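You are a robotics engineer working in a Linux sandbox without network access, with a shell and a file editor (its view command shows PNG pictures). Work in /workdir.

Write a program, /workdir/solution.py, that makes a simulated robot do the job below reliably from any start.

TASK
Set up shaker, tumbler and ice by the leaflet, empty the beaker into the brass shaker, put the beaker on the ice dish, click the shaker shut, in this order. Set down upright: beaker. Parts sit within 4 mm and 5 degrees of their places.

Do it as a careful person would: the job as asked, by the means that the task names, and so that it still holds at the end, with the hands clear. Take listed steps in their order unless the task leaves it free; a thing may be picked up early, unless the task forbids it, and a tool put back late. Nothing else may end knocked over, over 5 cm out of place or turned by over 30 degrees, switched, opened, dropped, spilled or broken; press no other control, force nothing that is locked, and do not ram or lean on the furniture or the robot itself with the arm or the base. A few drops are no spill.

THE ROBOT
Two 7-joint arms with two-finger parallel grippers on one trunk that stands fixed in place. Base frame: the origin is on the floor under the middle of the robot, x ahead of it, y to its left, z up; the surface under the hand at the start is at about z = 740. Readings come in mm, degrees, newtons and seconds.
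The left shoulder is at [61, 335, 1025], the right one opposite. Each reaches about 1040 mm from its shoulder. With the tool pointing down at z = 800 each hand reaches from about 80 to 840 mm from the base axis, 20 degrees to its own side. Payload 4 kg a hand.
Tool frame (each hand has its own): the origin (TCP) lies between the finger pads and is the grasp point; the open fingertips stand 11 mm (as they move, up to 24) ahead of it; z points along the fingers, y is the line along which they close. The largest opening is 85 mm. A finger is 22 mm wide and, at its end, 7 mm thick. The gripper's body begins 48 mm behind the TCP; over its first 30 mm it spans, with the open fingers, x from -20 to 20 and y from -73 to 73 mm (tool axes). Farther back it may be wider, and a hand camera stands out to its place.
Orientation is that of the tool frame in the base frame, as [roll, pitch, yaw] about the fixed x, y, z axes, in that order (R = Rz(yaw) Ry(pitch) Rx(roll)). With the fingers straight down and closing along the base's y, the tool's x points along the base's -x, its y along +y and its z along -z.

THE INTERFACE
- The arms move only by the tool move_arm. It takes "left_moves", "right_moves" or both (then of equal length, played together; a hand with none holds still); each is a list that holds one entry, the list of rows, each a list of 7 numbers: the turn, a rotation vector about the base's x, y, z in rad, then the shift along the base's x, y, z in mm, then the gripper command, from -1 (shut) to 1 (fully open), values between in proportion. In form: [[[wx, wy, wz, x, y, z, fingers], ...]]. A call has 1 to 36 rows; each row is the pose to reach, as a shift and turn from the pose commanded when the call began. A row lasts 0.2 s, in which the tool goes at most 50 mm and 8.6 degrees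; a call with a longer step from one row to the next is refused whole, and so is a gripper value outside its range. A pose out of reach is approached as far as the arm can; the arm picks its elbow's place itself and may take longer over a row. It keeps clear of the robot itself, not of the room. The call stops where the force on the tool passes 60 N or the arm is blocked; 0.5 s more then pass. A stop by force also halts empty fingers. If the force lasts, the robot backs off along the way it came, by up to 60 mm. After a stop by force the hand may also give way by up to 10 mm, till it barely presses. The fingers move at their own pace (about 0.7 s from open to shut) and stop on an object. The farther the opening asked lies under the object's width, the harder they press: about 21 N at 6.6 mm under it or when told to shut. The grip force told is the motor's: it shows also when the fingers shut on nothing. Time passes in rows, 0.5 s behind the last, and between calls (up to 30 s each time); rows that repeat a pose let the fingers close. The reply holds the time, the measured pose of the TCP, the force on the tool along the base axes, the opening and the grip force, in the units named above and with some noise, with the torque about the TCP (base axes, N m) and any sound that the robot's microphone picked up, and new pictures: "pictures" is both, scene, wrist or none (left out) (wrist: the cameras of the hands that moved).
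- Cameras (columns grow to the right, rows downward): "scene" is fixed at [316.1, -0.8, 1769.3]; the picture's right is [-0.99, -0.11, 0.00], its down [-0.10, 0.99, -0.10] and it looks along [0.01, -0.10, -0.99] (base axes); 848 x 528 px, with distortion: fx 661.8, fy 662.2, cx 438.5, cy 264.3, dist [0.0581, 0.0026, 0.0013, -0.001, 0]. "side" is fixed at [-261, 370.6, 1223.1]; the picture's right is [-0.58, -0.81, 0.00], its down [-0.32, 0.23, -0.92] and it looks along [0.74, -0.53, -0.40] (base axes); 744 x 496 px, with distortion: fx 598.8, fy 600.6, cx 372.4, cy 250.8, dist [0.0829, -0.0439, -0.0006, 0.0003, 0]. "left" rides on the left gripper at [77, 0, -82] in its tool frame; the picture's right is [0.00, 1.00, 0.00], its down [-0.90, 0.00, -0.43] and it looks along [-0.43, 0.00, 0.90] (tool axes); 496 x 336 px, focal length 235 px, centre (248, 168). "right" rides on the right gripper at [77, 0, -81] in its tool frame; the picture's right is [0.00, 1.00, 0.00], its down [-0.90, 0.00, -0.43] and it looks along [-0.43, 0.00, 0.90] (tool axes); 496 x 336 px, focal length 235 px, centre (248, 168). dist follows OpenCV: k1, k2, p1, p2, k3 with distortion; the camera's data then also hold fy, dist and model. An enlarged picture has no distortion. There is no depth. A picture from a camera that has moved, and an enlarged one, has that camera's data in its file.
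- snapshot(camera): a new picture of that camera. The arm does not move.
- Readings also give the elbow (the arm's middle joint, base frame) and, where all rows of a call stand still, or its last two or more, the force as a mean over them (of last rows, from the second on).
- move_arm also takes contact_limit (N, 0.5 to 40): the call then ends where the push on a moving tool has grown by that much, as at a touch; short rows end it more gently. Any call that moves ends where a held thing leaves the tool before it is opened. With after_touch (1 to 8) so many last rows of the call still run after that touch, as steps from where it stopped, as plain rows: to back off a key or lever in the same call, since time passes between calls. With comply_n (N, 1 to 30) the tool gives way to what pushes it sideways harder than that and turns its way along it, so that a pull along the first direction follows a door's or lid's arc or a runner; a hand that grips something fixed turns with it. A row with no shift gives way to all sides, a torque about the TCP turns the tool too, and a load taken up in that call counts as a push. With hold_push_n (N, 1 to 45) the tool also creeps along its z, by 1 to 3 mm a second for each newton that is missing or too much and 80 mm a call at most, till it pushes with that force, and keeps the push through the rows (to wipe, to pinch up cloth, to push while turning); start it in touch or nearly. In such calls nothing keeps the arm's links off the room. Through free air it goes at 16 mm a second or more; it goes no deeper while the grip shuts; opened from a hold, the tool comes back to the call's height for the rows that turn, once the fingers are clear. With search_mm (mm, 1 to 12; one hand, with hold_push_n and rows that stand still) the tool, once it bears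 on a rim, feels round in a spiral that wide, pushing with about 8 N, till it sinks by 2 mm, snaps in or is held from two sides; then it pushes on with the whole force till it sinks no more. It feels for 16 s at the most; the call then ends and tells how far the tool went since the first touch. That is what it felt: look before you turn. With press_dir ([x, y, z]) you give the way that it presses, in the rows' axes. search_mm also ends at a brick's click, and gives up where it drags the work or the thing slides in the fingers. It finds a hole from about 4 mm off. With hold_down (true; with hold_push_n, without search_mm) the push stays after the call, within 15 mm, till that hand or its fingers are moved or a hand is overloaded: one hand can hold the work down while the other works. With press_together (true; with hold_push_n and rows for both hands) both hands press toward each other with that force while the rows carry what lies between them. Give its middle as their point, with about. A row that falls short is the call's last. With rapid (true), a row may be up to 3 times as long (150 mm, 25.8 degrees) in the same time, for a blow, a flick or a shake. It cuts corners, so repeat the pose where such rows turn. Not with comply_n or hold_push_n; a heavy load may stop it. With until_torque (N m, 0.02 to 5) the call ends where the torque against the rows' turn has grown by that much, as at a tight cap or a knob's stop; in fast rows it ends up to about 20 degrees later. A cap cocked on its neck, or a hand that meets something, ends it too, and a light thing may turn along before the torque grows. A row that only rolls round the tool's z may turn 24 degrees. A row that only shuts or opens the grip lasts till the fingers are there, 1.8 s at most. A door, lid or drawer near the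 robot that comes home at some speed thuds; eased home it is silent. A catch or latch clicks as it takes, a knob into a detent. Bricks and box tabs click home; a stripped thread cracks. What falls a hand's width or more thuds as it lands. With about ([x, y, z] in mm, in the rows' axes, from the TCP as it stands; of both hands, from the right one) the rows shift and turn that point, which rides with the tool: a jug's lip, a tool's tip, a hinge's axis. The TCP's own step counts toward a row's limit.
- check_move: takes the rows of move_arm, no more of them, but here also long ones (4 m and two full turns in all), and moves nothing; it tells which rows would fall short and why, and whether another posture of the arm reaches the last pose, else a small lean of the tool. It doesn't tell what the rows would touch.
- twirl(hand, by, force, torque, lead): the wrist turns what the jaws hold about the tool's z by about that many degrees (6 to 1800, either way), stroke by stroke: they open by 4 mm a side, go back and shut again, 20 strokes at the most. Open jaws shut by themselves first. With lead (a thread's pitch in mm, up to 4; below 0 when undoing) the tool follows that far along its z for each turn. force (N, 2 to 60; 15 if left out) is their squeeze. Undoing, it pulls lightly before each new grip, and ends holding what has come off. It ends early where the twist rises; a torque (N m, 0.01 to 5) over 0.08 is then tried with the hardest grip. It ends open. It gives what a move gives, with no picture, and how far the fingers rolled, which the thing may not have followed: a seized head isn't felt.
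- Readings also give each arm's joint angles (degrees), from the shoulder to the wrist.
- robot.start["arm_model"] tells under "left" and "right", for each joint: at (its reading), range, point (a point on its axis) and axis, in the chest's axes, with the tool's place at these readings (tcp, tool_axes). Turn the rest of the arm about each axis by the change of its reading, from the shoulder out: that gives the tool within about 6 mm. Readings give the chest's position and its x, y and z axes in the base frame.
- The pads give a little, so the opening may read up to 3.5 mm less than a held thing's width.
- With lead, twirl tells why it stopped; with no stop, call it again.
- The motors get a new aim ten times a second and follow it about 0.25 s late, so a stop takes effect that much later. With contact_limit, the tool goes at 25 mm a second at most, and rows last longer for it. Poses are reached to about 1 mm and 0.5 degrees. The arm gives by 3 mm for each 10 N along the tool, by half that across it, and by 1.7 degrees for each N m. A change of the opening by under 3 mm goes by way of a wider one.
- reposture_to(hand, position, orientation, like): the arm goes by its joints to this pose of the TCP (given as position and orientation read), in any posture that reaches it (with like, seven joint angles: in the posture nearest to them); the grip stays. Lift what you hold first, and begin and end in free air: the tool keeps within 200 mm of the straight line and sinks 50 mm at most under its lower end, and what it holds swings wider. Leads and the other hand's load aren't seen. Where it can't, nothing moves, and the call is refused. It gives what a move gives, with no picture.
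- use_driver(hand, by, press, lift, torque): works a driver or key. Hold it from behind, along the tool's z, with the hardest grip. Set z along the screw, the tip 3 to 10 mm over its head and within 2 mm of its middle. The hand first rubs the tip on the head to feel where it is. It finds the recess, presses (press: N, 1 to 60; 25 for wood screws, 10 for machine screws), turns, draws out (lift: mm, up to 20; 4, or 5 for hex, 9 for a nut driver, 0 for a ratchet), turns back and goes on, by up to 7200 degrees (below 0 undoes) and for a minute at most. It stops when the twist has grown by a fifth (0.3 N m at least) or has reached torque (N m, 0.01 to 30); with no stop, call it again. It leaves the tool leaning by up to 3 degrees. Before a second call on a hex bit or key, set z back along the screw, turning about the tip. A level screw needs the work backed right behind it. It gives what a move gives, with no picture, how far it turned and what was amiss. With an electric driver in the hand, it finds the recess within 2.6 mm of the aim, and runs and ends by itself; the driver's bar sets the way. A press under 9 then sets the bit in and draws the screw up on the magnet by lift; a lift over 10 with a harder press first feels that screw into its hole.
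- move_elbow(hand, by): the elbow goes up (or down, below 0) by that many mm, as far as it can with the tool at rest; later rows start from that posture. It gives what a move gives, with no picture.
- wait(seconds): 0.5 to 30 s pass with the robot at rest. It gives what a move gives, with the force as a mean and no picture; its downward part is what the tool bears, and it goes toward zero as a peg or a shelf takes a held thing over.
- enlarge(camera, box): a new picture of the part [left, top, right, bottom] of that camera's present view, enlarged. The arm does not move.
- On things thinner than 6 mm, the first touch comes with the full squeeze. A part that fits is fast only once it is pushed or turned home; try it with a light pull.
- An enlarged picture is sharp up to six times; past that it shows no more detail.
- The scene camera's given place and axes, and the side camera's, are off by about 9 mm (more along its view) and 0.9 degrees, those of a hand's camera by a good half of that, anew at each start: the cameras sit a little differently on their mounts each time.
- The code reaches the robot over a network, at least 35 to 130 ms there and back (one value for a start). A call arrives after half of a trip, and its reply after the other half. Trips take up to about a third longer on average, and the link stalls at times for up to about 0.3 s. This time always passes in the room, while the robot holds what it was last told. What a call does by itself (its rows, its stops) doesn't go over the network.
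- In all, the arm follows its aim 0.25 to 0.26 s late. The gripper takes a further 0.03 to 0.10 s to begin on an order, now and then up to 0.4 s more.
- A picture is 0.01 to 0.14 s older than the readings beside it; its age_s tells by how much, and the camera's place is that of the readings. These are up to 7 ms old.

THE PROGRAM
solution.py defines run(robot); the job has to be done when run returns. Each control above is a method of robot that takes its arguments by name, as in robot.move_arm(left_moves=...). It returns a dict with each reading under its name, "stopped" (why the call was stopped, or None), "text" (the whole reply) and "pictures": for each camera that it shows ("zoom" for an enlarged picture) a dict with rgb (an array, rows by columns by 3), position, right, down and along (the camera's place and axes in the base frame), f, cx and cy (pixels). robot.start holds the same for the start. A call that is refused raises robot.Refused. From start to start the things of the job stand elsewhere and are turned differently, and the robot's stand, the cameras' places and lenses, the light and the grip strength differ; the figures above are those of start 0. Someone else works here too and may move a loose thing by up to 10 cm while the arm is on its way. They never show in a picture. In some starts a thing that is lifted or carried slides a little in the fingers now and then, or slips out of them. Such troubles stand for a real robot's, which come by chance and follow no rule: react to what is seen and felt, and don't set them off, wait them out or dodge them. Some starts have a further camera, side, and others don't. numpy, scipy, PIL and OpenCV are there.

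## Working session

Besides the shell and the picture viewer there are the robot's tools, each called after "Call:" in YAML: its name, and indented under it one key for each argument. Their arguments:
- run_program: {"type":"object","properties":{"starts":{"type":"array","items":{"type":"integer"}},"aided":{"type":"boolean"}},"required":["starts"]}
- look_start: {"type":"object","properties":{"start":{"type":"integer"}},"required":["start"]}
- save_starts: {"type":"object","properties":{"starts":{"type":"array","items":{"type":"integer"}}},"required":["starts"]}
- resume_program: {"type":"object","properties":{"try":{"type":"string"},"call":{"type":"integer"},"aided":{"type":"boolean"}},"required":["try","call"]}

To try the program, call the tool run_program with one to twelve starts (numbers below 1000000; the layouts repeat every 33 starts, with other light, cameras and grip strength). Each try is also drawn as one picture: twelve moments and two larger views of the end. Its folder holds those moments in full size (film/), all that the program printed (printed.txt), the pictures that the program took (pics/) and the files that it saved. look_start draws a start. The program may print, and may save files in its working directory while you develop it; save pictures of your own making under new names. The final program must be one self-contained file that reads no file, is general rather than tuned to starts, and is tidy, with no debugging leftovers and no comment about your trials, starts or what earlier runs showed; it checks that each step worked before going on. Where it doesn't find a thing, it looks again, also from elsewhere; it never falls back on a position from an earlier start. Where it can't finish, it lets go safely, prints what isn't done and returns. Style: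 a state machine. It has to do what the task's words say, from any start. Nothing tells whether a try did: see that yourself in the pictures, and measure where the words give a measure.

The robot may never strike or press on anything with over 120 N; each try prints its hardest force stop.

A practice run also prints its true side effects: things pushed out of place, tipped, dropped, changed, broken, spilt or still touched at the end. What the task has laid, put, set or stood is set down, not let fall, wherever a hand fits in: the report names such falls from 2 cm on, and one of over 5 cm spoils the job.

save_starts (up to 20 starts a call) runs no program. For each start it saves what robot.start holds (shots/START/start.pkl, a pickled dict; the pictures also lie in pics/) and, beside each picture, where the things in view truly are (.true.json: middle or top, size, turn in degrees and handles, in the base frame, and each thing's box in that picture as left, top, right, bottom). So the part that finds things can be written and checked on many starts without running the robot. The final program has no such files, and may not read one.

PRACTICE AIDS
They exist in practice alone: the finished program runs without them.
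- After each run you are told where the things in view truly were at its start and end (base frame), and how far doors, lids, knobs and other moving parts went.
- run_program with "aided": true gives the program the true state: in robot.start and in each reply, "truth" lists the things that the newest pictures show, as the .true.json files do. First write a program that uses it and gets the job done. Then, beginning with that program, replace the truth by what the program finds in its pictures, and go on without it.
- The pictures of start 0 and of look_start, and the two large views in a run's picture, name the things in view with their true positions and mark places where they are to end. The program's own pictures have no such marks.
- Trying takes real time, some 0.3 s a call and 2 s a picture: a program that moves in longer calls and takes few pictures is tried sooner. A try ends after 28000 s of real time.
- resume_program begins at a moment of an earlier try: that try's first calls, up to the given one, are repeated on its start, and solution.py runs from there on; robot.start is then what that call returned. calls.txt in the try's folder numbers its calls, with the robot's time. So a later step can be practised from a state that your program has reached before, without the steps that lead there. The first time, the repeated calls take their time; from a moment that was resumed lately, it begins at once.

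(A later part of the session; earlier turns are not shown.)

```bash
cd /workdir && cat src/70_job.py
```

```text
# ---------------------------------------------------------------- the job

class Step:
    """Putting a thing of some kind on or in a base; steps of one stage may be done in any order.

    The seat is where its foot belongs in the base's frame, and rim how far above that the foot may catch.
    The fingertips go at most depth below a vessel's rim. A part that clicks home is pushed with up to push.
    A stacked cube glances off the lower one unless it is held quite level.
    """

    def __init__(self, stage, words, kind, base, seat, rim, depth=None, push=0.0, stacked=False):
        self.stage, self.words, self.kind, self.base, self.seat = stage, words, kind, base, Pose(seat)
        self.rim, self.depth, self.push, self.stacked = rim, depth, push, stacked


STEPS = (
    Step(1, "the shaker in the large well", "shaker", "stand", [Stand.WELLS["shaker"][0], 0, Stand.FLOOR], 12),
    Step(1, "the tumbler in the small well", "tumbler", "stand", [Stand.WELLS["tumbler"][0], 0, Stand.FLOOR], 12),
    Step(2, "the first cube in the shaker", "cube", "shaker", [0, 0, 3.5], 63, depth=35),
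    Step(3, "the second cube in the shaker", "cube", "shaker", [0, 0, 40.5], 63, depth=35, stacked=True),
    Step(4, "the third cube in the tumbler", "cube", "tumbler", [0, 0, 8], 25, depth=0),
    Step(5, "the ice dish lying level", "dish", "board", [0, 0, 0], 5),
    Step(6, "the beaker emptied into the shaker and stood on the dish", "beaker", "dish", [0, 0, Dish.FLOOR], 5),
    Step(7, "the strainer in the shaker", "strainer", "shaker", [0, 0, 110.5], 8),
    Step(8, "the lid clicked on", "lid", "shaker", [0, 0, 109], 9, push=19),
    Step(9, "the cap clicked on", "cap", "lid", [0, 0, 40], 18, push=13),
)
CUBES = ("cube 1", "cube 2", "cube 3")
NAMES = ("leaflet", "dish", "shaker", "beaker", "lid", "strainer", "tumbler", "cap") + CUBES
TRIES = 8
ICE_PLAY = 10.0

# Where to try after landing on a rim, as distance and direction from the hand's heading.
NUDGES = [size * level(a) for size, a in [(0, 0), *product((1.6, 3.2), (0, 180)), *product((1.6, 3), (60, 240, 120, 300)),
                                          (4.8, 0), (4.8, 180)]]

# Viewpoints are (heading, lean, distance). Those over the table come after a place,
# given from the stand and out to the hand's own side.
OVER_THE_TABLE = (((20, 310), 80, 15, 390), ((-50, 220), 0, 0, 390), ((100, 260), 0, 25, 400))
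OVER_IT_AGAIN = (((-90, 340), 30, 10, 340), ((130, 340), 60, 25, 340), ((130, 110), -20, 25, 340), ((-90, 110), -40, 20, 340))
ROUND_THE_STAND = ((-80, 42, 300), (0, 32, 300), (80, 15, 300))
ROUND_A_PLACE = ((70, 0, 280), (0, 35, 280), (-70, 30, 280))
FROM_ABOVE = ((0, 11.3, 240),)
FROM_TWO_SIDES = ((40, 32, 230), (-40, 32, 230))


def level_gap(a, b):
    return float(np.linalg.norm((a - b)[:2]))


class Job:
    """The state machine: each state is a method that returns the next state."""

    def __init__(self, robot):
        self.link, self.scene = Link(robot), Scene()
        self.left, self.right = (Hand(self.link, side, self.scene) for side in HANDS)
        self.hand = self.right
        self.steps, self.placed = list(STEPS), []
        self.views, self.region, self.last_seen = [], None, None
        self.tries = self.looks = self.misses = self.slides = self.clicks_before = 0
        self.name = self.grip = self.target = self.yaw = self.origin = None
        self.setting_aside = self.seated = False

    def run(self):
        state = self.survey
        while state:
            try:
                state = state()
            except (Trouble, self.link.robot.Refused) as trouble:
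                last_resort = {self.give_up: self.finish, self.finish: None}
                state = last_resort.get(state, self.retry(trouble, self.recover))

    def retry(self, why, state):
        """That state, as long as there are tries left for the step."""
        print(f"Trouble: {why}")
        self.tries += 1
        return state if self.tries < TRIES else self.give_up

    @property
    def step(self):
        return self.steps[0]

    @property
    def clicked(self):
        return self.step.push > 0 and self.link.clicks > self.clicks_before

    def use(self, hand):
        """Makes it the working hand, with the other one out of its way."""
        (self.right if hand is self.left else self.left).park()
        self.hand = hand
        return hand

    def nearer_hand(self, point):
        return self.use(self.left if point[1] > self.scene["stand"].pose.p[1] else self.right)

    # finding the things

    def set_stand(self, pose):
        """The board lies under the stand; till all things are found, room is left for them round it."""
        self.scene.things.update(stand=Thing("stand", pose), board=Thing("board", pose.at_height(TABLE)))
        self.scene.things["unseen"] = Thing("unseen", pose.at_height(TABLE))

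    def over_the_table(self, hand, viewpoints):
        views, middle = [], self.scene["stand"].pose.p
        for (ahead, out), heading, lean, distance in viewpoints:
            hand.look_from(middle + [ahead, out * hand.arm.sign, 10], heading * hand.arm.sign, lean, distance)
            views.append(hand.view(hand.wide_picture(), 7))
        return views

    def survey(self):
        """Looks over the table with each hand, and sets each hand's camera right by the stand."""
        known, self.views = self.views + [self.left.first_view, self.right.first_view], []
        self.set_stand(max((guess_stand([view]) for view in known), key=lambda guess: guess[0])[1])
        self.scene.things["leaflet"] = Thing("leaflet", Pose(self.scene["board"].pose.p + [200, 0, 0]))
        for hand in (self.right, self.left):
            self.use(hand)
            views = self.over_the_table(hand, OVER_THE_TABLE)
            views += hand.look_round(self.scene["stand"].centre, ROUND_THE_STAND)
            self.views += views
            self.set_stand(hand.calibrate(views, self.scene["stand"].pose))
        del self.scene.things["leaflet"]
        self.region = (self.scene["stand"].pose.p + [50, 0, 0], np.array([290, 480]))
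        return self.take_stock

    def take_stock(self):
        """Finds in the newest views whatever is missing."""
        things, search = self.scene.things, Search(self.views, *self.region)
        things.pop("unseen", None)
        missing = [name for name in NAMES if name not in things]
        for kind in dict.fromkeys(map(kind_of, missing)):
            names = [name for name in missing if kind_of(name) == kind]
            if kind == "cube" and "dish" in things and self.looks == 0:
                search = Search(self.views, things["dish"].centre, 200)
            lost = self.name in names and self.last_seen is not None
            hints = [self.last_seen, Pose(self.last_seen.p), self.origin or self.last_seen] if lost else []
            found = search.find(kind, self.scene.others(), hints)
            if lost and kind != "cube" and level_gap(self.last_seen.p, self.target.pose.p) < 60:
                found = sorted(found + [self.seen_at_target(self.views)], key=lambda thing: -thing.score)
            sure = (0.15 if kind == "leaflet" else 0.36) * (1 - 0.08 * self.looks)
            things.update((name, thing) for name, thing in zip(names, found) if thing.score > sure)
        if any(name not in things for name in NAMES):
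            return self.look_again
        self.looks, self.last_seen = 0, None
        return self.choose if self.target else self.examine_ice

    def seen_at_target(self, views):
        """The thing in hand as it may lie on its target, out of true."""
        kind = kind_of(self.name)
        pose, hiding = self.target.pose.shifted(5 * UP), opaque(self.scene.others(self.name, *self.placed))
        for reach in (14, 4):
            pose, score = fit_pose(SHAPES[kind], pose, views, reach, hiding)
        seen = Thing(kind, pose)
        seen.score = score * looks_right(seen, views)
        return seen

    def look_again(self):
        """Takes new views: first round the place where a lost thing was, then over the whole table."""
        self.looks += 1
        if self.looks > 4:
            print("Not found:", ", ".join(name for name in NAMES if name not in self.scene.things))
            return self.give_up
        self.set_stand(self.scene["stand"].pose)
        if self.last_seen is not None and self.looks == 1:
            place = np.append(self.last_seen.p[:2], np.clip(self.last_seen.p[2], TABLE + 25, TABLE + 80))
            self.views, self.region = self.nearer_hand(place).look_round(place, ROUND_A_PLACE), (place, 190)
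            self.forget_what_has_moved(place)
            return self.take_stock
        viewpoints = OVER_THE_TABLE if self.looks == 3 else OVER_IT_AGAIN
        for hand in (self.hand, self.right if self.hand is self.left else self.left):
            self.views = self.views[-9:] + self.over_the_table(self.use(hand), viewpoints)
        self.region = (self.scene["stand"].pose.p + [50, 0, 0], np.array([290, 540]))
        return self.take_stock

    def forget_what_has_moved(self, place):
        """What has moved one thing may have moved its neighbours."""
        for name in self.loose("leaflet"):
            thing = self.scene[name]
            if level_gap(thing.centre, place) < 130:
                seen = fit_resting(thing.kind, thing.pose, self.views, 4, self.scene.others(name, "unseen"))
                if seen.score < 0.55 * min(thing.score, 0.6):
                    del self.scene.things[name]

    def examine_ice(self):
        """The clear cubes get a closer look."""
        centres = np.array([self.scene[name].centre for name in CUBES])
        middle = centres.mean(0)
        radius = np.linalg.norm(centres - middle, axis=1).max() + 30
        views = self.nearer_hand(middle).look_round(middle, ROUND_A_PLACE, radius) + self.views
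        for name in CUBES:
            self.scene.things[name] = fit_resting("cube", self.scene[name].pose, views, 7, self.scene.others(name))
        return self.choose

    def loose(self, *but):
        """The names of the things that are on the table and not yet at their places."""
        return [name for name in NAMES if name in self.scene.things and name not in (*self.placed, *but)]

    def lose(self, pose):
        """Goes to look for the thing in hand, round the pose where it last was."""
        self.scene.things.pop(self.name, None)
        self.last_seen, self.seated = pose, False
        return self.look_again

    # one step: choose, approach, grasp, (pour,) carry, let down, (press,) release, check, (push home)

    def target_for(self, step):
        base = self.scene[step.base]
        if step.kind == "dish":
            dish = self.scene["dish"].pose
            steady = dish.tilt < 3 and stays_level(SHAPES["dish"], dish, self.scene.others("dish"), 12)
            return Target(dish if steady else self.scene.free_place("dish", dish, 42, 4) or dish)
        if step.depth is None:
            return Target(base.pose @ step.seat, step.rim)
        inside = [name for name in self.placed if name in CUBES]
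        return Target(base.pose @ step.seat, step.rim, base.pose.p[2] + base.shape.height - step.depth, [step.base] + inside)

    def choose_grip(self, names):
        """Chooses one of the things, the hand and the grip; after a failure, chance has a say in it."""
        per_degree = 0.6 if self.step.stacked else -0.4
        ways = [(cost + 0.5 * (hand is not self.hand) + per_degree * self.scene[name].pose.tilt, name, hand, grip)
                for name in names for hand in (self.left, self.right) for cost, grip in hand.ways_to_take(name, self.target)]
        chance = np.random.default_rng(self.tries).uniform(0, 1.5 * max(0, self.tries - 1), len(ways))
        for k in np.argsort([way[0] for way in ways] + chance)[:30]:
            _, name, hand, grip = ways[k]
            if not self.to_be_poured(name) or hand.could_pour(grip):
                self.name, self.grip = name, grip
                self.use(hand)
                return True
        return False

    def to_be_poured(self, name):
        return name == "beaker" and self.scene.beaker_full and not self.setting_aside

    def choose(self):
        """Chooses the next step, and how to take its thing."""
        if not self.steps:
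            return self.finish
        self.name, self.setting_aside, self.seated = None, False, False
        for step in [step for step in self.steps if step.stage == self.step.stage]:
            self.steps.insert(0, self.steps.pop(self.steps.index(step)))
            self.target = self.target_for(step)
            if step.kind == "dish" and (self.target.pose is self.scene["dish"].pose or self.tries > 3):
                self.name, self.target, self.seated = "dish", Target(self.scene["dish"].pose), True
                return self.check
            if self.choose_grip([name for name in self.loose() if kind_of(name) == step.kind]):
                return self.approach
        return self.retry(f"there is no room to handle the {self.step.kind}", self.make_room)

    def make_room(self):
        """Sets aside the loose thing that is nearest to the step's thing or to its target; failing that, the thing itself."""
        own = next(name for name in self.loose() if kind_of(name) == self.step.kind)
        crowded = np.vstack([pose(SHAPES[self.step.kind].skin()) for pose in (self.scene[own].pose, self.target.pose)])
        gaps = {name: self.scene[name].distance(crowded).min() for name in self.loose("leaflet", "dish", own)}
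        self.setting_aside = True
        for name in sorted((name for name in gaps if gaps[name] < 50), key=gaps.get) + [own]:
            place = self.scene.free_place(name, self.scene[name].pose, 240, 55)
            if place and (place.gap(self.scene[name].pose)[0] > 10 or self.scene[name].pose.tilt > 6):
                self.target = Target(place)
                if self.choose_grip([name]):
                    return self.approach
        self.name = own
        return self.lose(self.scene[own].pose)

    def approach(self):
        """Goes over the thing, then nearer, and makes sure each time that it is still there."""
        hand, thing = self.hand, self.scene[self.name]
        hand.arm.opening = HOLDS[thing.kind].opening
        hover = backed_off(thing.pose @ self.grip)
        overhead = raised(hover, thing.centre[2] + thing.size + 35)
        for pose in (overhead, hover) if overhead.p[2] > hover.p[2] + 10 else (hover,):
            hand.travel(pose)
            seen = hand.recognise(thing, self.scene.others(self.name))
            if seen.score < 0.28:
                return self.retry(f"the {self.name} is not where it was", self.lose(thing.pose))
        self.scene.things[self.name] = seen
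        return self.choose if seen.pose.gap(thing.pose)[0] > 5 else self.grasp

    def grasp(self):
        hand, arm, thing = self.hand, self.hand.arm, self.scene[self.name]
        pick = arm.allowing_for_sag(thing.pose @ self.grip)
        hand.move(backed_off(pick, STAND_OFF - 12), speed=60)
        if hand.move(pick, contact_limit=3) and arm.pose.gap(pick)[0] > 3:
            raise Trouble(f"the hand met something on the way to the {self.name}")
        arm.set_fingers(0)
        if abs(arm.width - HOLDS[thing.kind].width) > 5:
            raise Trouble(f"the fingers do not hold the {self.name} as they should")
        self.origin, self.misses = self.scene.things.pop(self.name).pose, 0
        hand.held = Thing(thing.kind, between_pads(arm.pose.inverse() @ thing.pose, self.grip.inverse()))
        if hand.move(arm.aim.shifted(25 * UP), contact_limit=14):
            self.target, self.setting_aside, self.seated = Target(self.origin), True, True
            hand.move(pick, contact_limit=3)
            raise Trouble(f"the {self.name} is stuck")
        return self.pour if self.to_be_poured(self.name) else self.carry

    def pour(self):
        hand, arm, shaker = self.hand, self.hand.arm, self.scene["shaker"]
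        self.measure_held()
        for choice in hand.ways_to_pour(hand.held, arm.aim, arm.joints)[:15]:
            way = pouring_way(shaker, hand.held, *choice)
            if arm.reaches(crossing(raised(arm.aim, way[0].p[2]), way[0], 4) + way):
                break
        else:
            raise Trouble("there is no way to pour from this grip")
        hand.travel(way[0])
        self.measure_held()
        way = pouring_way(shaker, hand.held, *choice)
        if not arm.reaches(way):
            raise Trouble("the arm cannot pour from here")
        try:
            hand.move(*way[:len(TIPS_BEFORE)], speed=80, spin=15, gently=True)
            stopped = arm.play(pouring_way(shaker, hand.held, *choice, TIPS_POURING)) or arm.play(way[-1:] * 10)
            if stopped:
                raise Trouble(stopped)
        finally:
            reached = int(np.argmin([arm.pose.gap(pose)[1] for pose in way]))
            hand.move(*way[reached::-1], speed=120, spin=25, gently=True)
        if holds_drink(hand.look_at_held(), hand.held):
            raise Trouble("there is still drink in the beaker")
        self.scene.beaker_full = False
        return self.carry

    def setting_pose(self):
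        held = self.hand.held
        return self.target.tool(held.pose @ about_z(self.yaw), HOLDS[held.kind].width)

    def measure_held(self):
        """Looks how the thing sits in the fingers; one that is not seen there is good only for setting aside."""
        view = self.hand.look_at_held()
        if not self.hand.held.score and not self.setting_aside:
            raise Trouble(f"the {self.name} does not sit in the fingers as it should")
        return view

    def carry(self):
        """Brings the thing over its target, and measures both from there."""
        hand, step, things = self.hand, self.step, self.scene.things
        self.measure_held()
        self.yaw = hand.yaw_to_set_down(self.target)
        hand.travel(self.setting_pose().shifted(self.target.lift * UP))
        self.measure_held()
        if not self.setting_aside and step.base != "board":
            mouth = self.target.pose.at_height(things[step.base].pose.p[2] + 0.8 * things[step.base].shape.height)
            things[step.base] = hand.look_past_held(things[step.base], mouth.p)
            if step.base == "dish" and things["dish"].score < 0.15 and self.tries < 2:
                del things["dish"]
                raise Trouble("the dish is not where it was")
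            self.target = self.target_for(step)
        if self.target.entered and angle_between(self.setting_pose().axis, -UP) > 6:
            raise Trouble("the cube sits askew in the fingers")
        return self.let_down

    def let_down(self):
        """Lowers the thing till it touches; where it lands on a rim, it tries again a little to one side."""
        hand, arm, target = self.hand, self.hand.arm, self.target
        place = self.setting_pose()
        place = place.shifted(turn(UP, heading_of(place)) @ NUDGES[self.misses])
        last = ((6, 25), (0, 10)) if target.entered else ((-8, 6),)
        for height, speed in ((target.rim + 13, 25), (target.rim + 4, 15), *last):
            if hand.move(arm.allowing_for_sag(place).shifted(height * UP), speed=speed, spin=10, contact_limit=2.5):
                break
        above = arm.pose.p[2] - place.p[2]
        if above < (15 if target.entered else 5.5) or self.setting_aside and self.misses:
            self.seated = True
            return self.press if self.step.push and not self.setting_aside else self.release
        self.misses += 1
        if target.entered or self.misses == len(NUDGES):
            raise Trouble(f"the {self.name} catches on something above its place")
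        hand.move(arm.aim.shifted(12 * UP), speed=40, rest=1)
        self.measure_held()
        return self.let_down

    def press(self):
        """Pushes the held part down till it clicks."""
        hand, arm = self.hand, self.hand.arm
        if not self.clicked:
            hand.move(arm.aim.shifted(-12 * UP), speed=5, contact_limit=self.step.push)
            hand.move(arm.pose)
        return self.release

    def release(self):
        hand, arm, target = self.hand, self.hand.arm, self.target
        kind, hand.held = hand.held.kind, None
        self.scene.things[self.name] = Thing(kind, target.pose)
        arm.set_fingers(HOLDS[kind].width + 5 if target.entered else HOLDS[kind].opening)
        hand.move(backed_off(arm.aim), speed=70, rest=1)
        return self.lose(target.pose) if self.setting_aside else self.check

    def check(self):
        """Looks whether the thing is at its place."""
        hand, target = self.hand, self.target
        thing = self.scene.things[self.name] = Thing(self.step.kind, target.pose)
        hand.arm.opening = FULL_OPENING
        views = hand.look_round(thing.centre, FROM_ABOVE if target.entered else FROM_TWO_SIDES, thing.size + 10)
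        hiding = opaque(self.scene.others(self.name, *self.placed))
        flat = Thing(thing.kind, *fit_pose(thing.shape, target.pose, views, 9 if target.entered else 5, hiding, LEVEL))
        free = Thing(thing.kind, *fit_pose(thing.shape, flat.pose, views, 8 if target.entered else 3, hiding))
        if target.entered:
            in_place = max(flat.score, free.score) > 0.33
        else:
            true = flat.pose.gap(target.pose)[0] < 4 and angle_between(free.pose.axis, target.pose.axis) < 5
            in_place = true and flat.score > 0.25
        if in_place:
            self.scene.things[self.name] = flat
        elif not self.clicked:
            return self.retry(f"the {self.name} is not at its place", self.lose(target.pose))
        if self.step.stacked:
            return self.centre_ice
        return self.push_home if self.step.push and not self.clicked else self.next_step

    def centre_ice(self):
        """Slides the two cubes to the shaker's axis by the upper one; a skewed pair is first squared up at the wall."""
        hand, arm, middle = self.hand, self.hand.arm, self.target.pose.p
        lower, upper = (self.scene[name] for name in (next(name for name in self.placed if name in CUBES), self.name))
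        low, high = ((cube.pose.p - middle) * [1, 1, 0] for cube in (lower, upper))
        if max(np.linalg.norm(low), np.linalg.norm(high)) < 2.4 or self.slides == 2:
            return self.next_step
        self.slides += 1
        skewed = np.linalg.norm(high - low) > 3.5
        ends = [ICE_PLAY * unit(low - high), np.zeros(3)] if skewed else [(high - low) / 2]
        arm.opening = 0
        top = Pose(middle + high / 3 + (upper.shape.height + fingertip(0)) * UP, tool_axes(heading_of(arm.aim)))
        hand.travel(top.shifted(70 * UP))
        hand.move(arm.allowing_for_sag(top).shifted(6 * UP), contact_limit=3)
        hand.move(arm.aim.shifted(-10 * UP), speed=5, contact_limit=2)
        start = arm.pose.p - high
        for end in ends:
            arm.move(arm.aim.shifted((start + end - arm.pose.p) * [1, 1, 0]), speed=5, hold_push_n=2.5)
        lower.pose = lower.pose.shifted(-low if skewed else ends[0] - high)
        hand.move(arm.aim.shifted(8 * UP), speed=15)
        hand.move(arm.aim.shifted(70 * UP), speed=70)
        return self.check

    def push_home(self):
        """Presses on the part's top with the fingertips."""
        hand, arm, thing = self.hand, self.hand.arm, self.scene[self.name]
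        arm.opening = 32 if thing.kind == "lid" else 12
        top = Pose(thing.pose.p + (thing.shape.height + fingertip(arm.opening)) * UP, tool_axes(arm.outward(thing.centre)))
        hand.travel(top.shifted(30 * UP))
        hand.move(arm.allowing_for_sag(top).shifted(-16 * UP), speed=6, contact_limit=32)
        hand.move(top.shifted(50 * UP), speed=70)
        return self.check if self.clicked else self.retry(f"the {self.name} does not click", self.lose(thing.pose))

    def next_step(self):
        print("Done:", self.steps.pop(0).words)
        self.placed.append(self.name)
        self.name, self.origin, self.tries, self.clicks_before = None, None, 0, self.link.clicks
        return self.choose

    # when something went wrong, and the end

    def recover(self):
        """Gets the hand clear, and goes on from wherever the thing is now."""
        hand, arm = self.hand, self.hand.arm
        if self.region is None:
            return self.survey
        if hand.holds:
            if self.seated:
                return self.release
            arm.move(raised(arm.aim, min(arm.aim.p[2] + 40, TABLE + 240)), speed=60)
            return self.set_aside
        if hand.held:
            self.scene.things[self.name], hand.held = Thing(hand.held.kind, arm.pose @ hand.held.pose), None
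        if arm.opening < 1 and arm.width > 3:
            arm.set_fingers(arm.width + 16)
        if arm.pose.p[2] < TABLE + 200:
            arm.move(backed_off(arm.aim), speed=70)
        arm.opening = FULL_OPENING
        if self.name not in self.scene.things:
            return self.look_again
        thing = self.scene[self.name]
        in_vessel = self.target.entered and level_gap(thing.centre, self.target.pose.p) < 25
        return self.check if (self.seated or in_vessel or self.clicked) and not self.setting_aside else self.lose(thing.pose)

    def set_aside(self):
        """Heads for a free, level place, to take the thing anew from there."""
        place = self.scene.free_place(self.name, self.origin, 150, 30)
        self.target, self.setting_aside, self.misses = Target(place or self.origin), True, 0
        return self.carry

    def give_up(self):
        """Sets down what is held, at a free place or else right below, and lets go."""
        hand, arm = self.hand, self.hand.arm
        try:
            if hand.holds and not self.seated:
                for state in (self.set_aside, self.carry, self.let_down):
                    state()
        except (Trouble, self.link.robot.Refused) as trouble:
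            print(f"Trouble: {trouble}")
        if hand.holds and not self.seated:
            arm.move(arm.aim.at_height(TABLE), speed=25, contact_limit=4)
        if arm.opening < 1:
            hand.held = None
            arm.set_fingers(arm.width + 16)
            arm.move(backed_off(arm.aim), speed=70)
        return self.finish

    def finish(self):
        for hand in (self.hand, self.left, self.right):
            try:
                hand.park()
            except (Trouble, self.link.robot.Refused):
                hand.arm.move(raised(hand.arm.aim, TABLE + 300))
        print("Not done: " + "; ".join(step.words for step in self.steps) if self.steps else "The job is done.")


def run(robot):
    Job(robot).run()
```

```bash
cd /workdir && cat dev/hook.py dev/res.py dev/xd.py dev/lib.py dev/sum.py
```

```text
# ======== dev hook
import pickle, time, traceback
np.set_printoptions(precision=1, suppress=True, linewidth=200)
_KIND={'brass shaker':'shaker','low tumbler':'tumbler','big ice cube':'cube','beaker':'beaker','ice dish':'dish','strainer insert':'strainer','domed shaker lid':'lid','shaker cap':'cap','slate stand':'stand','leaflet':'leaflet','shaker board':'board'}
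_LOG=[]; _OUT=[]; _J=[None]; _TRUTH=[]
def _say(*a): _OUT.append(' '.join(str(x) for x in a))
class _Rec:
    def __init__(s,robot): s._r=robot; s.start=robot.start; s.Refused=robot.Refused
    def __getattr__(s,name):
        if name.startswith('__'): raise AttributeError(name)
        def f(**k):
            try: rep=getattr(s._r,name)(**k)
            except s.Refused as e:
                _LOG.append((name,k,str(e))); _say('   REFUSED',name,e); raise
            _LOG.append((name,k,{**rep,'pictures':{c:{a:b for a,b in p.items() if a!='rgb'} for c,p in (rep.get('pictures') or {}).items()}}))
            if rep.get('truth'): _TRUTH[:]=rep['truth']
            h=[l for l in rep.get('text','').splitlines() if 'heard' in l]
            st=rep.get('stopped')
            if name=='reposture_to': _say('   reposture',k['hand'])
            if name=='check_move' and 'every row is in reach' not in rep['text']: _say('   check:',rep['text'][:150].replace('\n',' '))
            if h or (st and 'as much as was asked' not in st):
                side='left' if 'left_moves' in k else 'right'
                _say(f'   #{len(_LOG)}',(st or '')[:150].replace('the force on the tool changed by as much as was asked; the commanded pose now lies on the row','TOUCH')[:90],h,np.array(rep[side+'_position']),np.array(rep[side+'_wrist_force']),rep[side+'_grip_width'])
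            return rep
        return f
def _err(kind,pose):
    c=pose(SHAPES[kind].middle); T=[t for t in _TRUTH if _KIND.get(t['name'])==kind]
    if not T: return f'{c} t{pose.tilt:.0f}'
    t=min(T,key=lambda t:np.linalg.norm(c-t['centre']))
    return f"err{c-t['centre']} t{pose.tilt:.0f}/{t['tilt']}"+(f" y{wrap(pose.yaw-t['yaw'],90):.0f}" if kind=='cube' else '')
def _wrap(cls,name,after):
    old=getattr(cls,name)
    def new(self,*a,**k):
        if cls is Job: _J[0]=self
        before=getattr(self,'held',None); r=None
        try:
            r=old(self,*a,**k); return r
        finally:
            try: after(self,r,before,*a)
            except Exception as e: _say('hook',name,repr(e))
    new.__name__=name; setattr(cls,name,new)
def _t(j): return f"[{j.link.reply.get('clock',0):.0f}s #{len(_LOG)}]"
def _stock(j,r,b):
    _say(_t(j),'stock',' | '.join(f'{n} {t.score:.2f} {t.centre.round()} t{t.pose.tilt:.0f}' for n,t in j.scene.things.items() if n not in j.placed and n not in('board','unseen')))
_wrap(Job,'take_stock',_stock)
_wrap(Job,'examine_ice',lambda j,r,b:_say(_t(j),'ice',[(round(float(j.scene[n].score),2),_err('cube',j.scene[n].pose)) for n in CUBES]))
def _choose(j,r,b):
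    if r==j.approach:
        p=j.scene[j.name].pose@j.grip; _say(_t(j),'choose',j.name,j.hand.arm.side,'grip',j.grip.p,f'head {heading_of(p):.0f} lean {angle_between(p.axis,-UP):.0f}')
_wrap(Job,'choose',_choose); _wrap(Job,'make_room',_choose)
_wrap(Hand,'calibrate',lambda h,r,b,*a:_say('calib',h.arm.side,h.mount.p,np.degrees(rotvec(h.mount.R)),r and r.p,r and round(r.yaw,2)))
_wrap(Hand,'recognise',lambda h,r,b,t,o:_say(f'  #{len(_LOG)} hover',f'{r.score:.2f}','moved',r.pose.p-t.pose.p,_err(t.kind,r.pose)))
_wrap(Hand,'look_at_held',lambda h,r,b:_say(f'  #{len(_LOG)} held {h.held.score:.2f} w{h.arm.width}','prior',_err(b.kind,h.arm.pose@b.pose),'fit',_err(b.kind,h.arm.pose@h.held.pose)))
_wrap(Hand,'ways_to_pour',lambda h,r,b,*a:_say('  pour',len(r),np.array(r[:1])))
_wrap(Hand,'look_past_held',lambda h,r,b,t,s:_say(f'     base {t.kind} {r.score:.2f}',r.pose.p-t.pose.p,_err(t.kind,r.pose)))
_wrap(Job,'let_down',lambda j,r,b:_say(f'  #{len(_LOG)} down',j.hand.arm.pose.p-j.setting_pose().p,f'head {heading_of(j.hand.arm.pose):.0f} miss {j.misses}',j.hand.arm.force))
_FITS=[]; _fp=fit_pose
def fit_pose(*a,**k):
    r=_fp(*a,**k); _FITS[:]=_FITS[-1:]+[r]; return r
def _check(j,r,b):
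    (flat,s),(free,s2)=_FITS; k=kind_of(j.name)
    _say(_t(j),f' check {s:.2f} off',flat.p-j.target.pose.p,_err(k,flat),f'free {s2:.2f}',_err(k,free))
_wrap(Job,'check',_check)
import io,zlib,base64
_CK=[]
class _P(pickle.Pickler):
    def persistent_id(s,o):
        if isinstance(o,_Rec): return 'robot'
        if isinstance(o,type) and globals().get(o.__name__) is o: return 'c:'+o.__name__
        if isinstance(o,Step) and o in STEPS: return 's:%d'%STEPS.index(o)
        for k,v in SHAPES.items():
            if o is v: return 'h:'+k
        if isinstance(o,np.ndarray) and o.size>20000: return 'z:'+repr((o.shape,str(o.dtype)))
def _loads(data,robot):
    class U(pickle.Unpickler):
        def persistent_load(s,i):
            return robot if i=='robot' else globals()[i[2:]] if i[0]=='c' else STEPS[int(i[2:])] if i[0]=='s' else SHAPES[i[2:]] if i[0]=='h' else np.zeros(*eval(i[2:]))
    return U(io.BytesIO(zlib.decompress(data))).load()
def _state(name):
    old=getattr(Job,name)
    def new(j):
        v,j.views=j.views,[]; f=io.BytesIO()
        try: _P(f).dump(j); _CK.append((len(_LOG),name,j.name,zlib.compress(f.getvalue())))
        finally: j.views=v
        return old(j)
    new.__name__=name; setattr(Job,name,new)
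for _n in ('choose','approach','grasp','pour','carry','let_down','release','check','recover','look_again','finish'): _state(_n)
RESUME=None
_print=print
def print(*a): _say(*a)
def run(robot):
    t0=time.time()
    try:
        if RESUME:
            j=_loads(base64.b64decode(RESUME[1]),_Rec(robot)); j.link.reply={**j.link.reply,**robot.start}
            _LOG.extend([('x',{},{})]*RESUME[2])
            for k,v in RESUME[3].items(): setattr(j,k,v)
            Job.survey=lambda s:getattr(s,RESUME[0]); j.run()
        else: Job(_Rec(robot)).run()
    except Exception: _say(traceback.format_exc())
    open('log.txt','w').write('\n'.join(_OUT)+'\n')
    pickle.dump({'start':{k:v for k,v in robot.start.items()},'log':_LOG,'ck':_CK},open('log.pkl','wb'))
    import resource
    _print('\n'.join(l[:70] for l in _OUT if l.startswith(('Trouble','Not','The','Traceback')))[-300:], f'real {time.time()-t0:.0f} mem {resource.getrusage(0).ru_maxrss>>10}')
"""res.py RUN            list checkpoints;  res.py RUN CALL STATE  build solution.py resuming there"""
import pickle,sys,os,base64
L=pickle.load(open(f'/workdir/runs/{sys.argv[1]}/log.pkl','rb'))
if len(sys.argv)==2: print(' '.join(f'{c}:{n}' + (f'({w})' if n=='approach' else '') for c,n,w,d in L['ck']))
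else:
    c,n,w,d=[k for k in L['ck'] if k[0]==int(sys.argv[2]) and k[1]==sys.argv[3]][0]
    os.system('/workdir/build.sh dev')
    open('/workdir/solution.py','a').write(f'\nRESUME=({n!r},{base64.b64encode(d)!r},{c},{sys.argv[4] if len(sys.argv)>4 else {}})\n')

def _cubes():
    sh=[t for t in _TRUTH if t['name']=='brass shaker'][0]
    C=sorted([t for t in _TRUTH if t['name']=='big ice cube' and np.hypot(*(np.array(t['centre'])-sh['centre'])[:2])<20 and t['centre'][2]<850],key=lambda t:t['centre'][2])
    return [(*(np.array(t['centre'])-[*sh['centre'][:2],0]).astype(int).tolist(),t['tilt']%90,round(wrap(t['yaw'],90))) for t in C]
_mv=Arm.move
def _move(self,*a,**k):
    r=_mv(self,*a,**k)
    try: _say('   mv',self.pose.p,self.force,_cubes(),r and r[:30])
    except Exception: pass
    return r
Arm.move=_move
Job.next_step=lambda s:None
import pickle,glob,time,sys,os
for _f in sorted(glob.glob('/workdir/src/*.py')): exec(compile(open(_f).read(),_f,'exec'))
np.set_printoptions(precision=2,suppress=True,linewidth=170)
def load(path):
    d=pickle.load(open(path,'rb'))
    for p in d['pics']: p['rgb']=cv2.imdecode(p['png'],1)[:,:,::-1].copy()
    return d
def draw(view,shape,pose,im=None,col=(0,255,0),sc=1):
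    if im is None: im=cv2.resize(view.rgb[:,:,::-1],None,fx=sc,fy=sc,interpolation=cv2.INTER_CUBIC)
    P,T=shape.outline(pose.local(view.camera.p))
    for u in view.project(pose(P))[0]:
        u=(u+.5)*sc-.5
        if abs(u).max()<5000: cv2.circle(im,tuple(int(a) for a in np.round(u*16)),12,col,-1,cv2.LINE_AA,4)
    return im
def mont(ims,n,out='v/a.png'):
    H=max(i.shape[0] for i in ims);W=max(i.shape[1] for i in ims)
    ims=[cv2.copyMakeBorder(i,0,H-i.shape[0],0,W-i.shape[1],0) for i in ims]
    while len(ims)%n: ims.append(ims[0]*0)
    cv2.imwrite(out,np.vstack([np.hstack(ims[i:i+n]) for i in range(0,len(ims),n)]))

def stitch(tiles):
    p=dict(tiles[0]); p['rgb']=np.hstack([np.vstack([tiles[0]['rgb'],tiles[1]['rgb']]),np.vstack([tiles[2]['rgb'],tiles[3]['rgb']])]); return p
KIND={'brass shaker':'shaker','low tumbler':'tumbler','big ice cube':'cube','beaker':'beaker','ice dish':'dish','strainer insert':'strainer','domed shaker lid':'lid','shaker cap':'cap','slate stand':'stand','leaflet':'leaflet','shaker board':'board'}
def prepare(s):
    d=load(f'data/s{s}.pkl'); st=Pose(*d['stand0']) if 'stand0' in d else Pose([518,-70,770],turn(UP,90)); st=st.at_height(750)
    views=[];ice=[]
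    for side in HANDS:
        m=Pose();V=[];raw=[]
        for i in range(6):
            p=stitch([p for p in d['pics'] if p['tag']==f'tile{i}' and p.get('side')==side]); v=View(p,m); v.hidden=finger_mask(v,Pose(*p['tool']),p['width'],7); V.append(v); raw.append(p)
        st,sc=fit_mount(SHAPES['stand'],st,V)
        for v,p in zip(V,raw): v.hidden=finger_mask(v,Pose(*p['tool']),p['width'],2.5)
        views+=V
        for p in d['pics']:
            if p.get('side')==side and p['tag'][:-1]=='ice':
                v=View(p,m); v.hidden=finger_mask(v,Pose(*p['tool']),p['width'],2.5); ice.append(v)
    T={}
    for t in d['truth']:
        if not any(np.linalg.norm(np.array(t['centre'])-u['centre'])<5 for u in T.get(KIND[t['name']],[])): T.setdefault(KIND[t['name']],[]).append(t)
    return st,views,ice,T
def crop(v,things,r,size=240):
    u,z=v.project(things[0].centre); h=v.f*r/z
    if not v.shows(u): return None
    sc=size/(2*h); M=np.array([[sc,0,size/2-sc*u[0]],[0,sc,size/2-sc*u[1]]]); im=cv2.warpAffine(v.rgb[:,:,::-1],M,(size,size),flags=cv2.INTER_CUBIC)
    for t in things:
      P,_=t.shape.outline(t.pose.local(v.camera.p)); U=v.project(t.pose(P))[0]
      for w in U[v.shows(U)]: cv2.circle(im,tuple(int(a) for a in np.round((M@[*w,1])*16)),10,(0,255,0),-1,cv2.LINE_AA,4)
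    return im

import io,zlib
def loads(data):
    class U(pickle.Unpickler):
        def persistent_load(s,i):
            return None if i=='robot' else globals()[i[2:]] if i[0]=='c' else STEPS[int(i[2:])] if i[0]=='s' else SHAPES[i[2:]] if i[0]=='h' else np.zeros(*eval(i[2:]))
    return U(io.BytesIO(zlib.decompress(data))).load()
class Run:
    """All enlarged pictures of a run, with tool pose, truth and the state they were taken in."""
    def __init__(s,name):
        s.name=name; L=pickle.load(open(f'/workdir/runs/{name}/log.pkl','rb')); s.L=L; s.ck=L.get('ck',[])
        files=sorted(glob.glob(f'/workdir/runs/{name}/pics/*_zoom.png'),key=lambda f:int(f.split('/')[-1].split('_')[0])); s.shots=[]; last=dict(L['start'])
        for i,(n,k,r) in enumerate(L['log']):
            if isinstance(r,str): continue
            last.update(r)
            if n=='enlarge' and k['camera'] in HANDS:
                side=k['camera']; ck=[c for c in s.ck if c[0]<=i]
                s.shots.append(dict(call=i+1,side=side,file=files[len(s.shots)] if len(s.shots)<len(files) else None,pic=r['pictures']['zoom'],box=k['box'],truth=r.get('truth',[]),width=last[side+'_grip_width'],
                    tool=Pose(last[side+'_position'],Rotation.from_euler('xyz',last[side+'_orientation'],degrees=True).as_matrix()),ck=ck[-1] if ck else None,state=ck[-1][1] if ck else 'survey'))
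        s.job=loads(s.ck[0][3]) if s.ck else None
        s.mount={a:getattr(s.job,a).mount for a in HANDS} if s.job else {a:Pose() for a in HANDS}
    def picture(s,shot): return dict(shot['pic'],rgb=cv2.imread(shot['file'])[:,:,::-1].copy())
    def view(s,shot,margin=2.5):
        v=View(s.picture(shot),s.mount[shot['side']]); v.hidden=finger_mask(v,shot['tool'],shot['width'],margin); return v
    def wide(s,four,margin=7):
        P=[s.picture(a) for a in four]; p=dict(P[0],rgb=np.vstack([np.hstack([P[0]['rgb'],P[1]['rgb']]),np.hstack([P[2]['rgb'],P[3]['rgb']])]))
        v=View(p,s.mount[four[0]['side']]); v.hidden=finger_mask(v,four[0]['tool'],four[0]['width'],margin); v.shot=four[0]; return v
    def survey(s,side):
        A=[a for a in s.shots if a['side']==side][:24]; return [s.wide(A[i:i+4]) for i in range(0,24,4)]
def true_of(shot,kind,near):
    T=[t for t in shot['truth'] if KIND.get(t['name'])==kind]
    return min(T,key=lambda t:np.linalg.norm(np.array(t['centre'])-near)) if T else None
def held_view(d):
    v=View(d['pic'],Pose(*d['mount'])); tool=Pose(*d['tool']); v.hidden=finger_mask(v,tool,d['width'],2.5); v.told=tool.inverse()@v.told
    return v,Pose(*d['grip']).inverse(),tool.local(np.array(d['truth']['centre'],float))
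BETWEEN_PADS=[4, 0.3, 4, 0.5, 5, 0.5]
import sys,re,glob
for d in sorted(glob.glob(f'/workdir/runs/{sys.argv[1]}_start*')):
    try: L=open(d+'/log.txt').read().splitlines()
    except: print(d,'no log'); continue
    out=[];cur=None;miss=0
    for l in L:
        m=re.search(r'choose (\w+)( \d)? (l|r)',l)
        if m: cur=m.group(1)[:3]+'-'+m.group(3)
        m=re.search(r'miss (\d+)',l)
        if m: miss=max(miss,int(m.group(1)))
        if l.startswith('Done'):
            if miss: out.append(f'{cur}:{miss}')
            miss=0
    hov=[float(x) for l in L for x in re.findall(r'hover (\d\.\d+)',l)]; held=[float(x) for l in L for x in re.findall(r'held (\d\.\d+)',l)]; ck=[float(x) for l in L for x in re.findall(r'check (\d\.\d+)',l)]
    print(d.split('/')[-1],'miss',out,'repost',sum('reposture ' in l for l in L),'refused',sum('REFUSED' in l for l in L),'chk',sum('check:' in l for l in L),'min hover',min(hov or [0]),'held',min(held or [0]),'check',min(ck or [0]),'stock',sum('stock' in l for l in L))
```

```bash
cd /workdir && ls dev && for r in runs/018_* runs/02*; do echo $r $(ls $r/pics | wc -l); done; cat dev/t19.py dev/t29.py; cat runs/023_start59/log.txt; df -h /workdir | tail -1
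```

```text
base.py
calls.py
hook.py
lib.py
mkp.py
res.py
show.py
sum.py
t1.py
t10.py
t11.py
t12.py
t13.py
t14.py
t15.py
t16.py
t17.py
t18.py
t19.py
t2.py
t20.py
t21.py
t22.py
t23.py
t24.py
t25.py
t26.py
t27.py
t28.py
t28b.py
t29.py
t3.py
t30.py
t31.py
t4.py
t5.py
t6.py
t7.py
t8.py
t9.py
t_kin.py
x1.py
x2.py
x3.py
x4.py
xb.py
xd.py
xp.py
xq.py
xr.py
xs.py
runs/018_start36 266
runs/018_start41 402
runs/018_start49 238
runs/018_start50 212
runs/018_start55 210
runs/018_start59 266
runs/018_start62 206
runs/018_start96 202
runs/020_start59 272
runs/021_start59 290
runs/022_start59 4
runs/023_start59 6
exec(open('/workdir/dev/lib.py').read())
for name in sys.argv[1:]:
    r=Run(name); out=[]; seen=set()
    for sh in r.shots:
        if sh['state']!='check': continue
        j=loads(sh['ck'][3])
        if not j.name.startswith('cube') or j.name in seen: continue
        seen.add(j.name)
        t=true_of(sh,'cube',j.target.pose.p+UP*18); b=true_of(sh,j.step.base,j.target.pose.p)
        e=(np.array(t['centre'])-b['centre'])@turn(UP,heading_of(j.hand.arm.aim))
        out.append(f"{j.step.base[:2]} {e[:2].round()} t{t['tilt']}")
    sh=r.shots[-1]; b=true_of(sh,'shaker',np.zeros(3))
    print(name,out,[ (np.array(t['centre'])-b['centre']).tolist()+[t['tilt']] for t in sh['truth'] if b and t['name']=='big ice cube' and abs(t['centre'][1]-b['centre'][1])<20])
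import pickle,sys,numpy as np
for name in sys.argv[1:]:
    D=pickle.load(open(f'/workdir/runs/{name}/log.pkl','rb')); L=D['log']; ck=D['ck']; last=None; out=[]
    for i,(n,k,r) in enumerate(L):
        if isinstance(r,str) or not r.get('truth'): continue
        T=r['truth']; sh=[t for t in T if t['name']=='brass shaker']
        if not sh or abs(sh[0]['centre'][2]-817)>2: continue
        C=sorted([t for t in T if t['name']=='big ice cube' and np.hypot(*(np.array(t['centre'])-sh[0]['centre'])[:2])<20 and t['centre'][2]<850],key=lambda t:t['centre'][2])
        s=[(*(np.array(t['centre'])-[*sh[0]['centre'][:2],0]).astype(int).tolist(),t['tilt']%90,int(t['yaw'])%90) for t in C]
        if s and (last is None or len(s)!=len(last) or np.abs(np.array(s)[:,:3]-np.array(last)[:,:3]).max()>1):
            c=[a for a in ck if a[0]<=i][-1]; out.append(f'#{i+1} {c[1]}({c[2]}) {s}'); last=s
    print(name); print('   '+'\n   '.join(out))
   mv [322.8 120.6 963.3] [-0.5  0.1  0.2] [(-1, 8, 817, 0, -1)] None
[333s #239]  check 0.55 off [ 0.  -3.5  0. ] err[ 0.  -8.8 -0.2] t0/0 y-0 free 0.58 err[ 3.7 -3.9 18. ] t21/0 y5
   mv [369.2  78.7 928.5] [-0.7 -0.6 -0.4] [(-1, 0, 780, 0, 0), (-1, 8, 817, 0, -1)] None
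   mv [369.7  80.6 865.4] [0.4 0.8 0.1] [(-1, 0, 780, 0, 0), (-1, 8, 817, 0, -1)] None
   mv [367.9  80.9 859.6] [-0.5  0.6  0.3] [(-1, 0, 780, 0, 0), (-1, 8, 817, 0, -1)] stopped in row 8 (left hand): 
   mv [372.9  92.9 859.7] [-0.9 -0.8  3.1] [(0, 2, 780, 0, 1), (0, 11, 817, 0, 0)] None
   mv [368.3  84.3 859.6] [-0.3  0.8  3.2] [(-4, -5, 780, 0, 1), (-4, 2, 817, 0, 0)] None
   mv [368.4  83.7 867.5] [-0.5  0.2  0.3] [(-4, -5, 780, 0, 1), (-4, 2, 817, 0, 0)] None
   mv [368.9  84.5 937.4] [-0.2 -0.3 -0.4] [(-4, -5, 780, 0, 1), (-4, 2, 817, 0, 0)] None
   mv [323.1 119.3 963.6] [0.3 0.6 0. ] [(-4, -5, 780, 0, 1), (-4, 2, 817, 0, 0)] None
[352s #250]  check 0.62 off [-3.  -0.2 -0. ] err[ 0.1  0.4 -0.2] t0/0 y1 free 0.64 err[ 5.3 -0.2 18.4] t18/0 y1
   mv [369.6  79.7 929.3] [ 0.6  0.  -0.5] [(-4, -5, 780, 0, 1), (-4, 2, 817, 0, 0)] None
   mv [365.8  81.8 862.9] [-0.3 -0.7 -0.7] [(-4, -5, 780, 0, 1), (-4, 2, 817, 0, 0)] None
   mv [367.7  82.2 859.7] [0.2 0.1 0.6] [(-4, -5, 780, 0, 1), (-4, 2, 817, 0, 0)] stopped in row 8 (left hand): 
   mv [369.3  82.5 859.5] [-0.1  0.4  5. ] [(-2, -5, 780, 0, 1), (-3, 2, 817, 0, 0)] None
   mv [369.4  82.9 865.7] [-1.  -0.6  0.5] [(-2, -5, 780, 0, 1), (-3, 3, 817, 0, 0)] None
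   mv [370.7  82.2 936.4] [-0.4 -0.3 -0.2] [(-2, -5, 780, 0, 1), (-3, 3, 817, 0, 0)] None
   mv [324.1 121.1 961.8] [ 0.4 -0.3 -0.4] [(-2, -5, 780, 0, 1), (-3, 3, 817, 0, 0)] None
[365s #260]  check 0.57 off [-1.5  0.2 -0. ] err[ 0.5 -0.1 -0.2] t0/0 y2 free 0.54 err[ 9.8 -1.6 16.9] t27/0 y1
/dev/vda        252G  2.8G   79G   4% /
```

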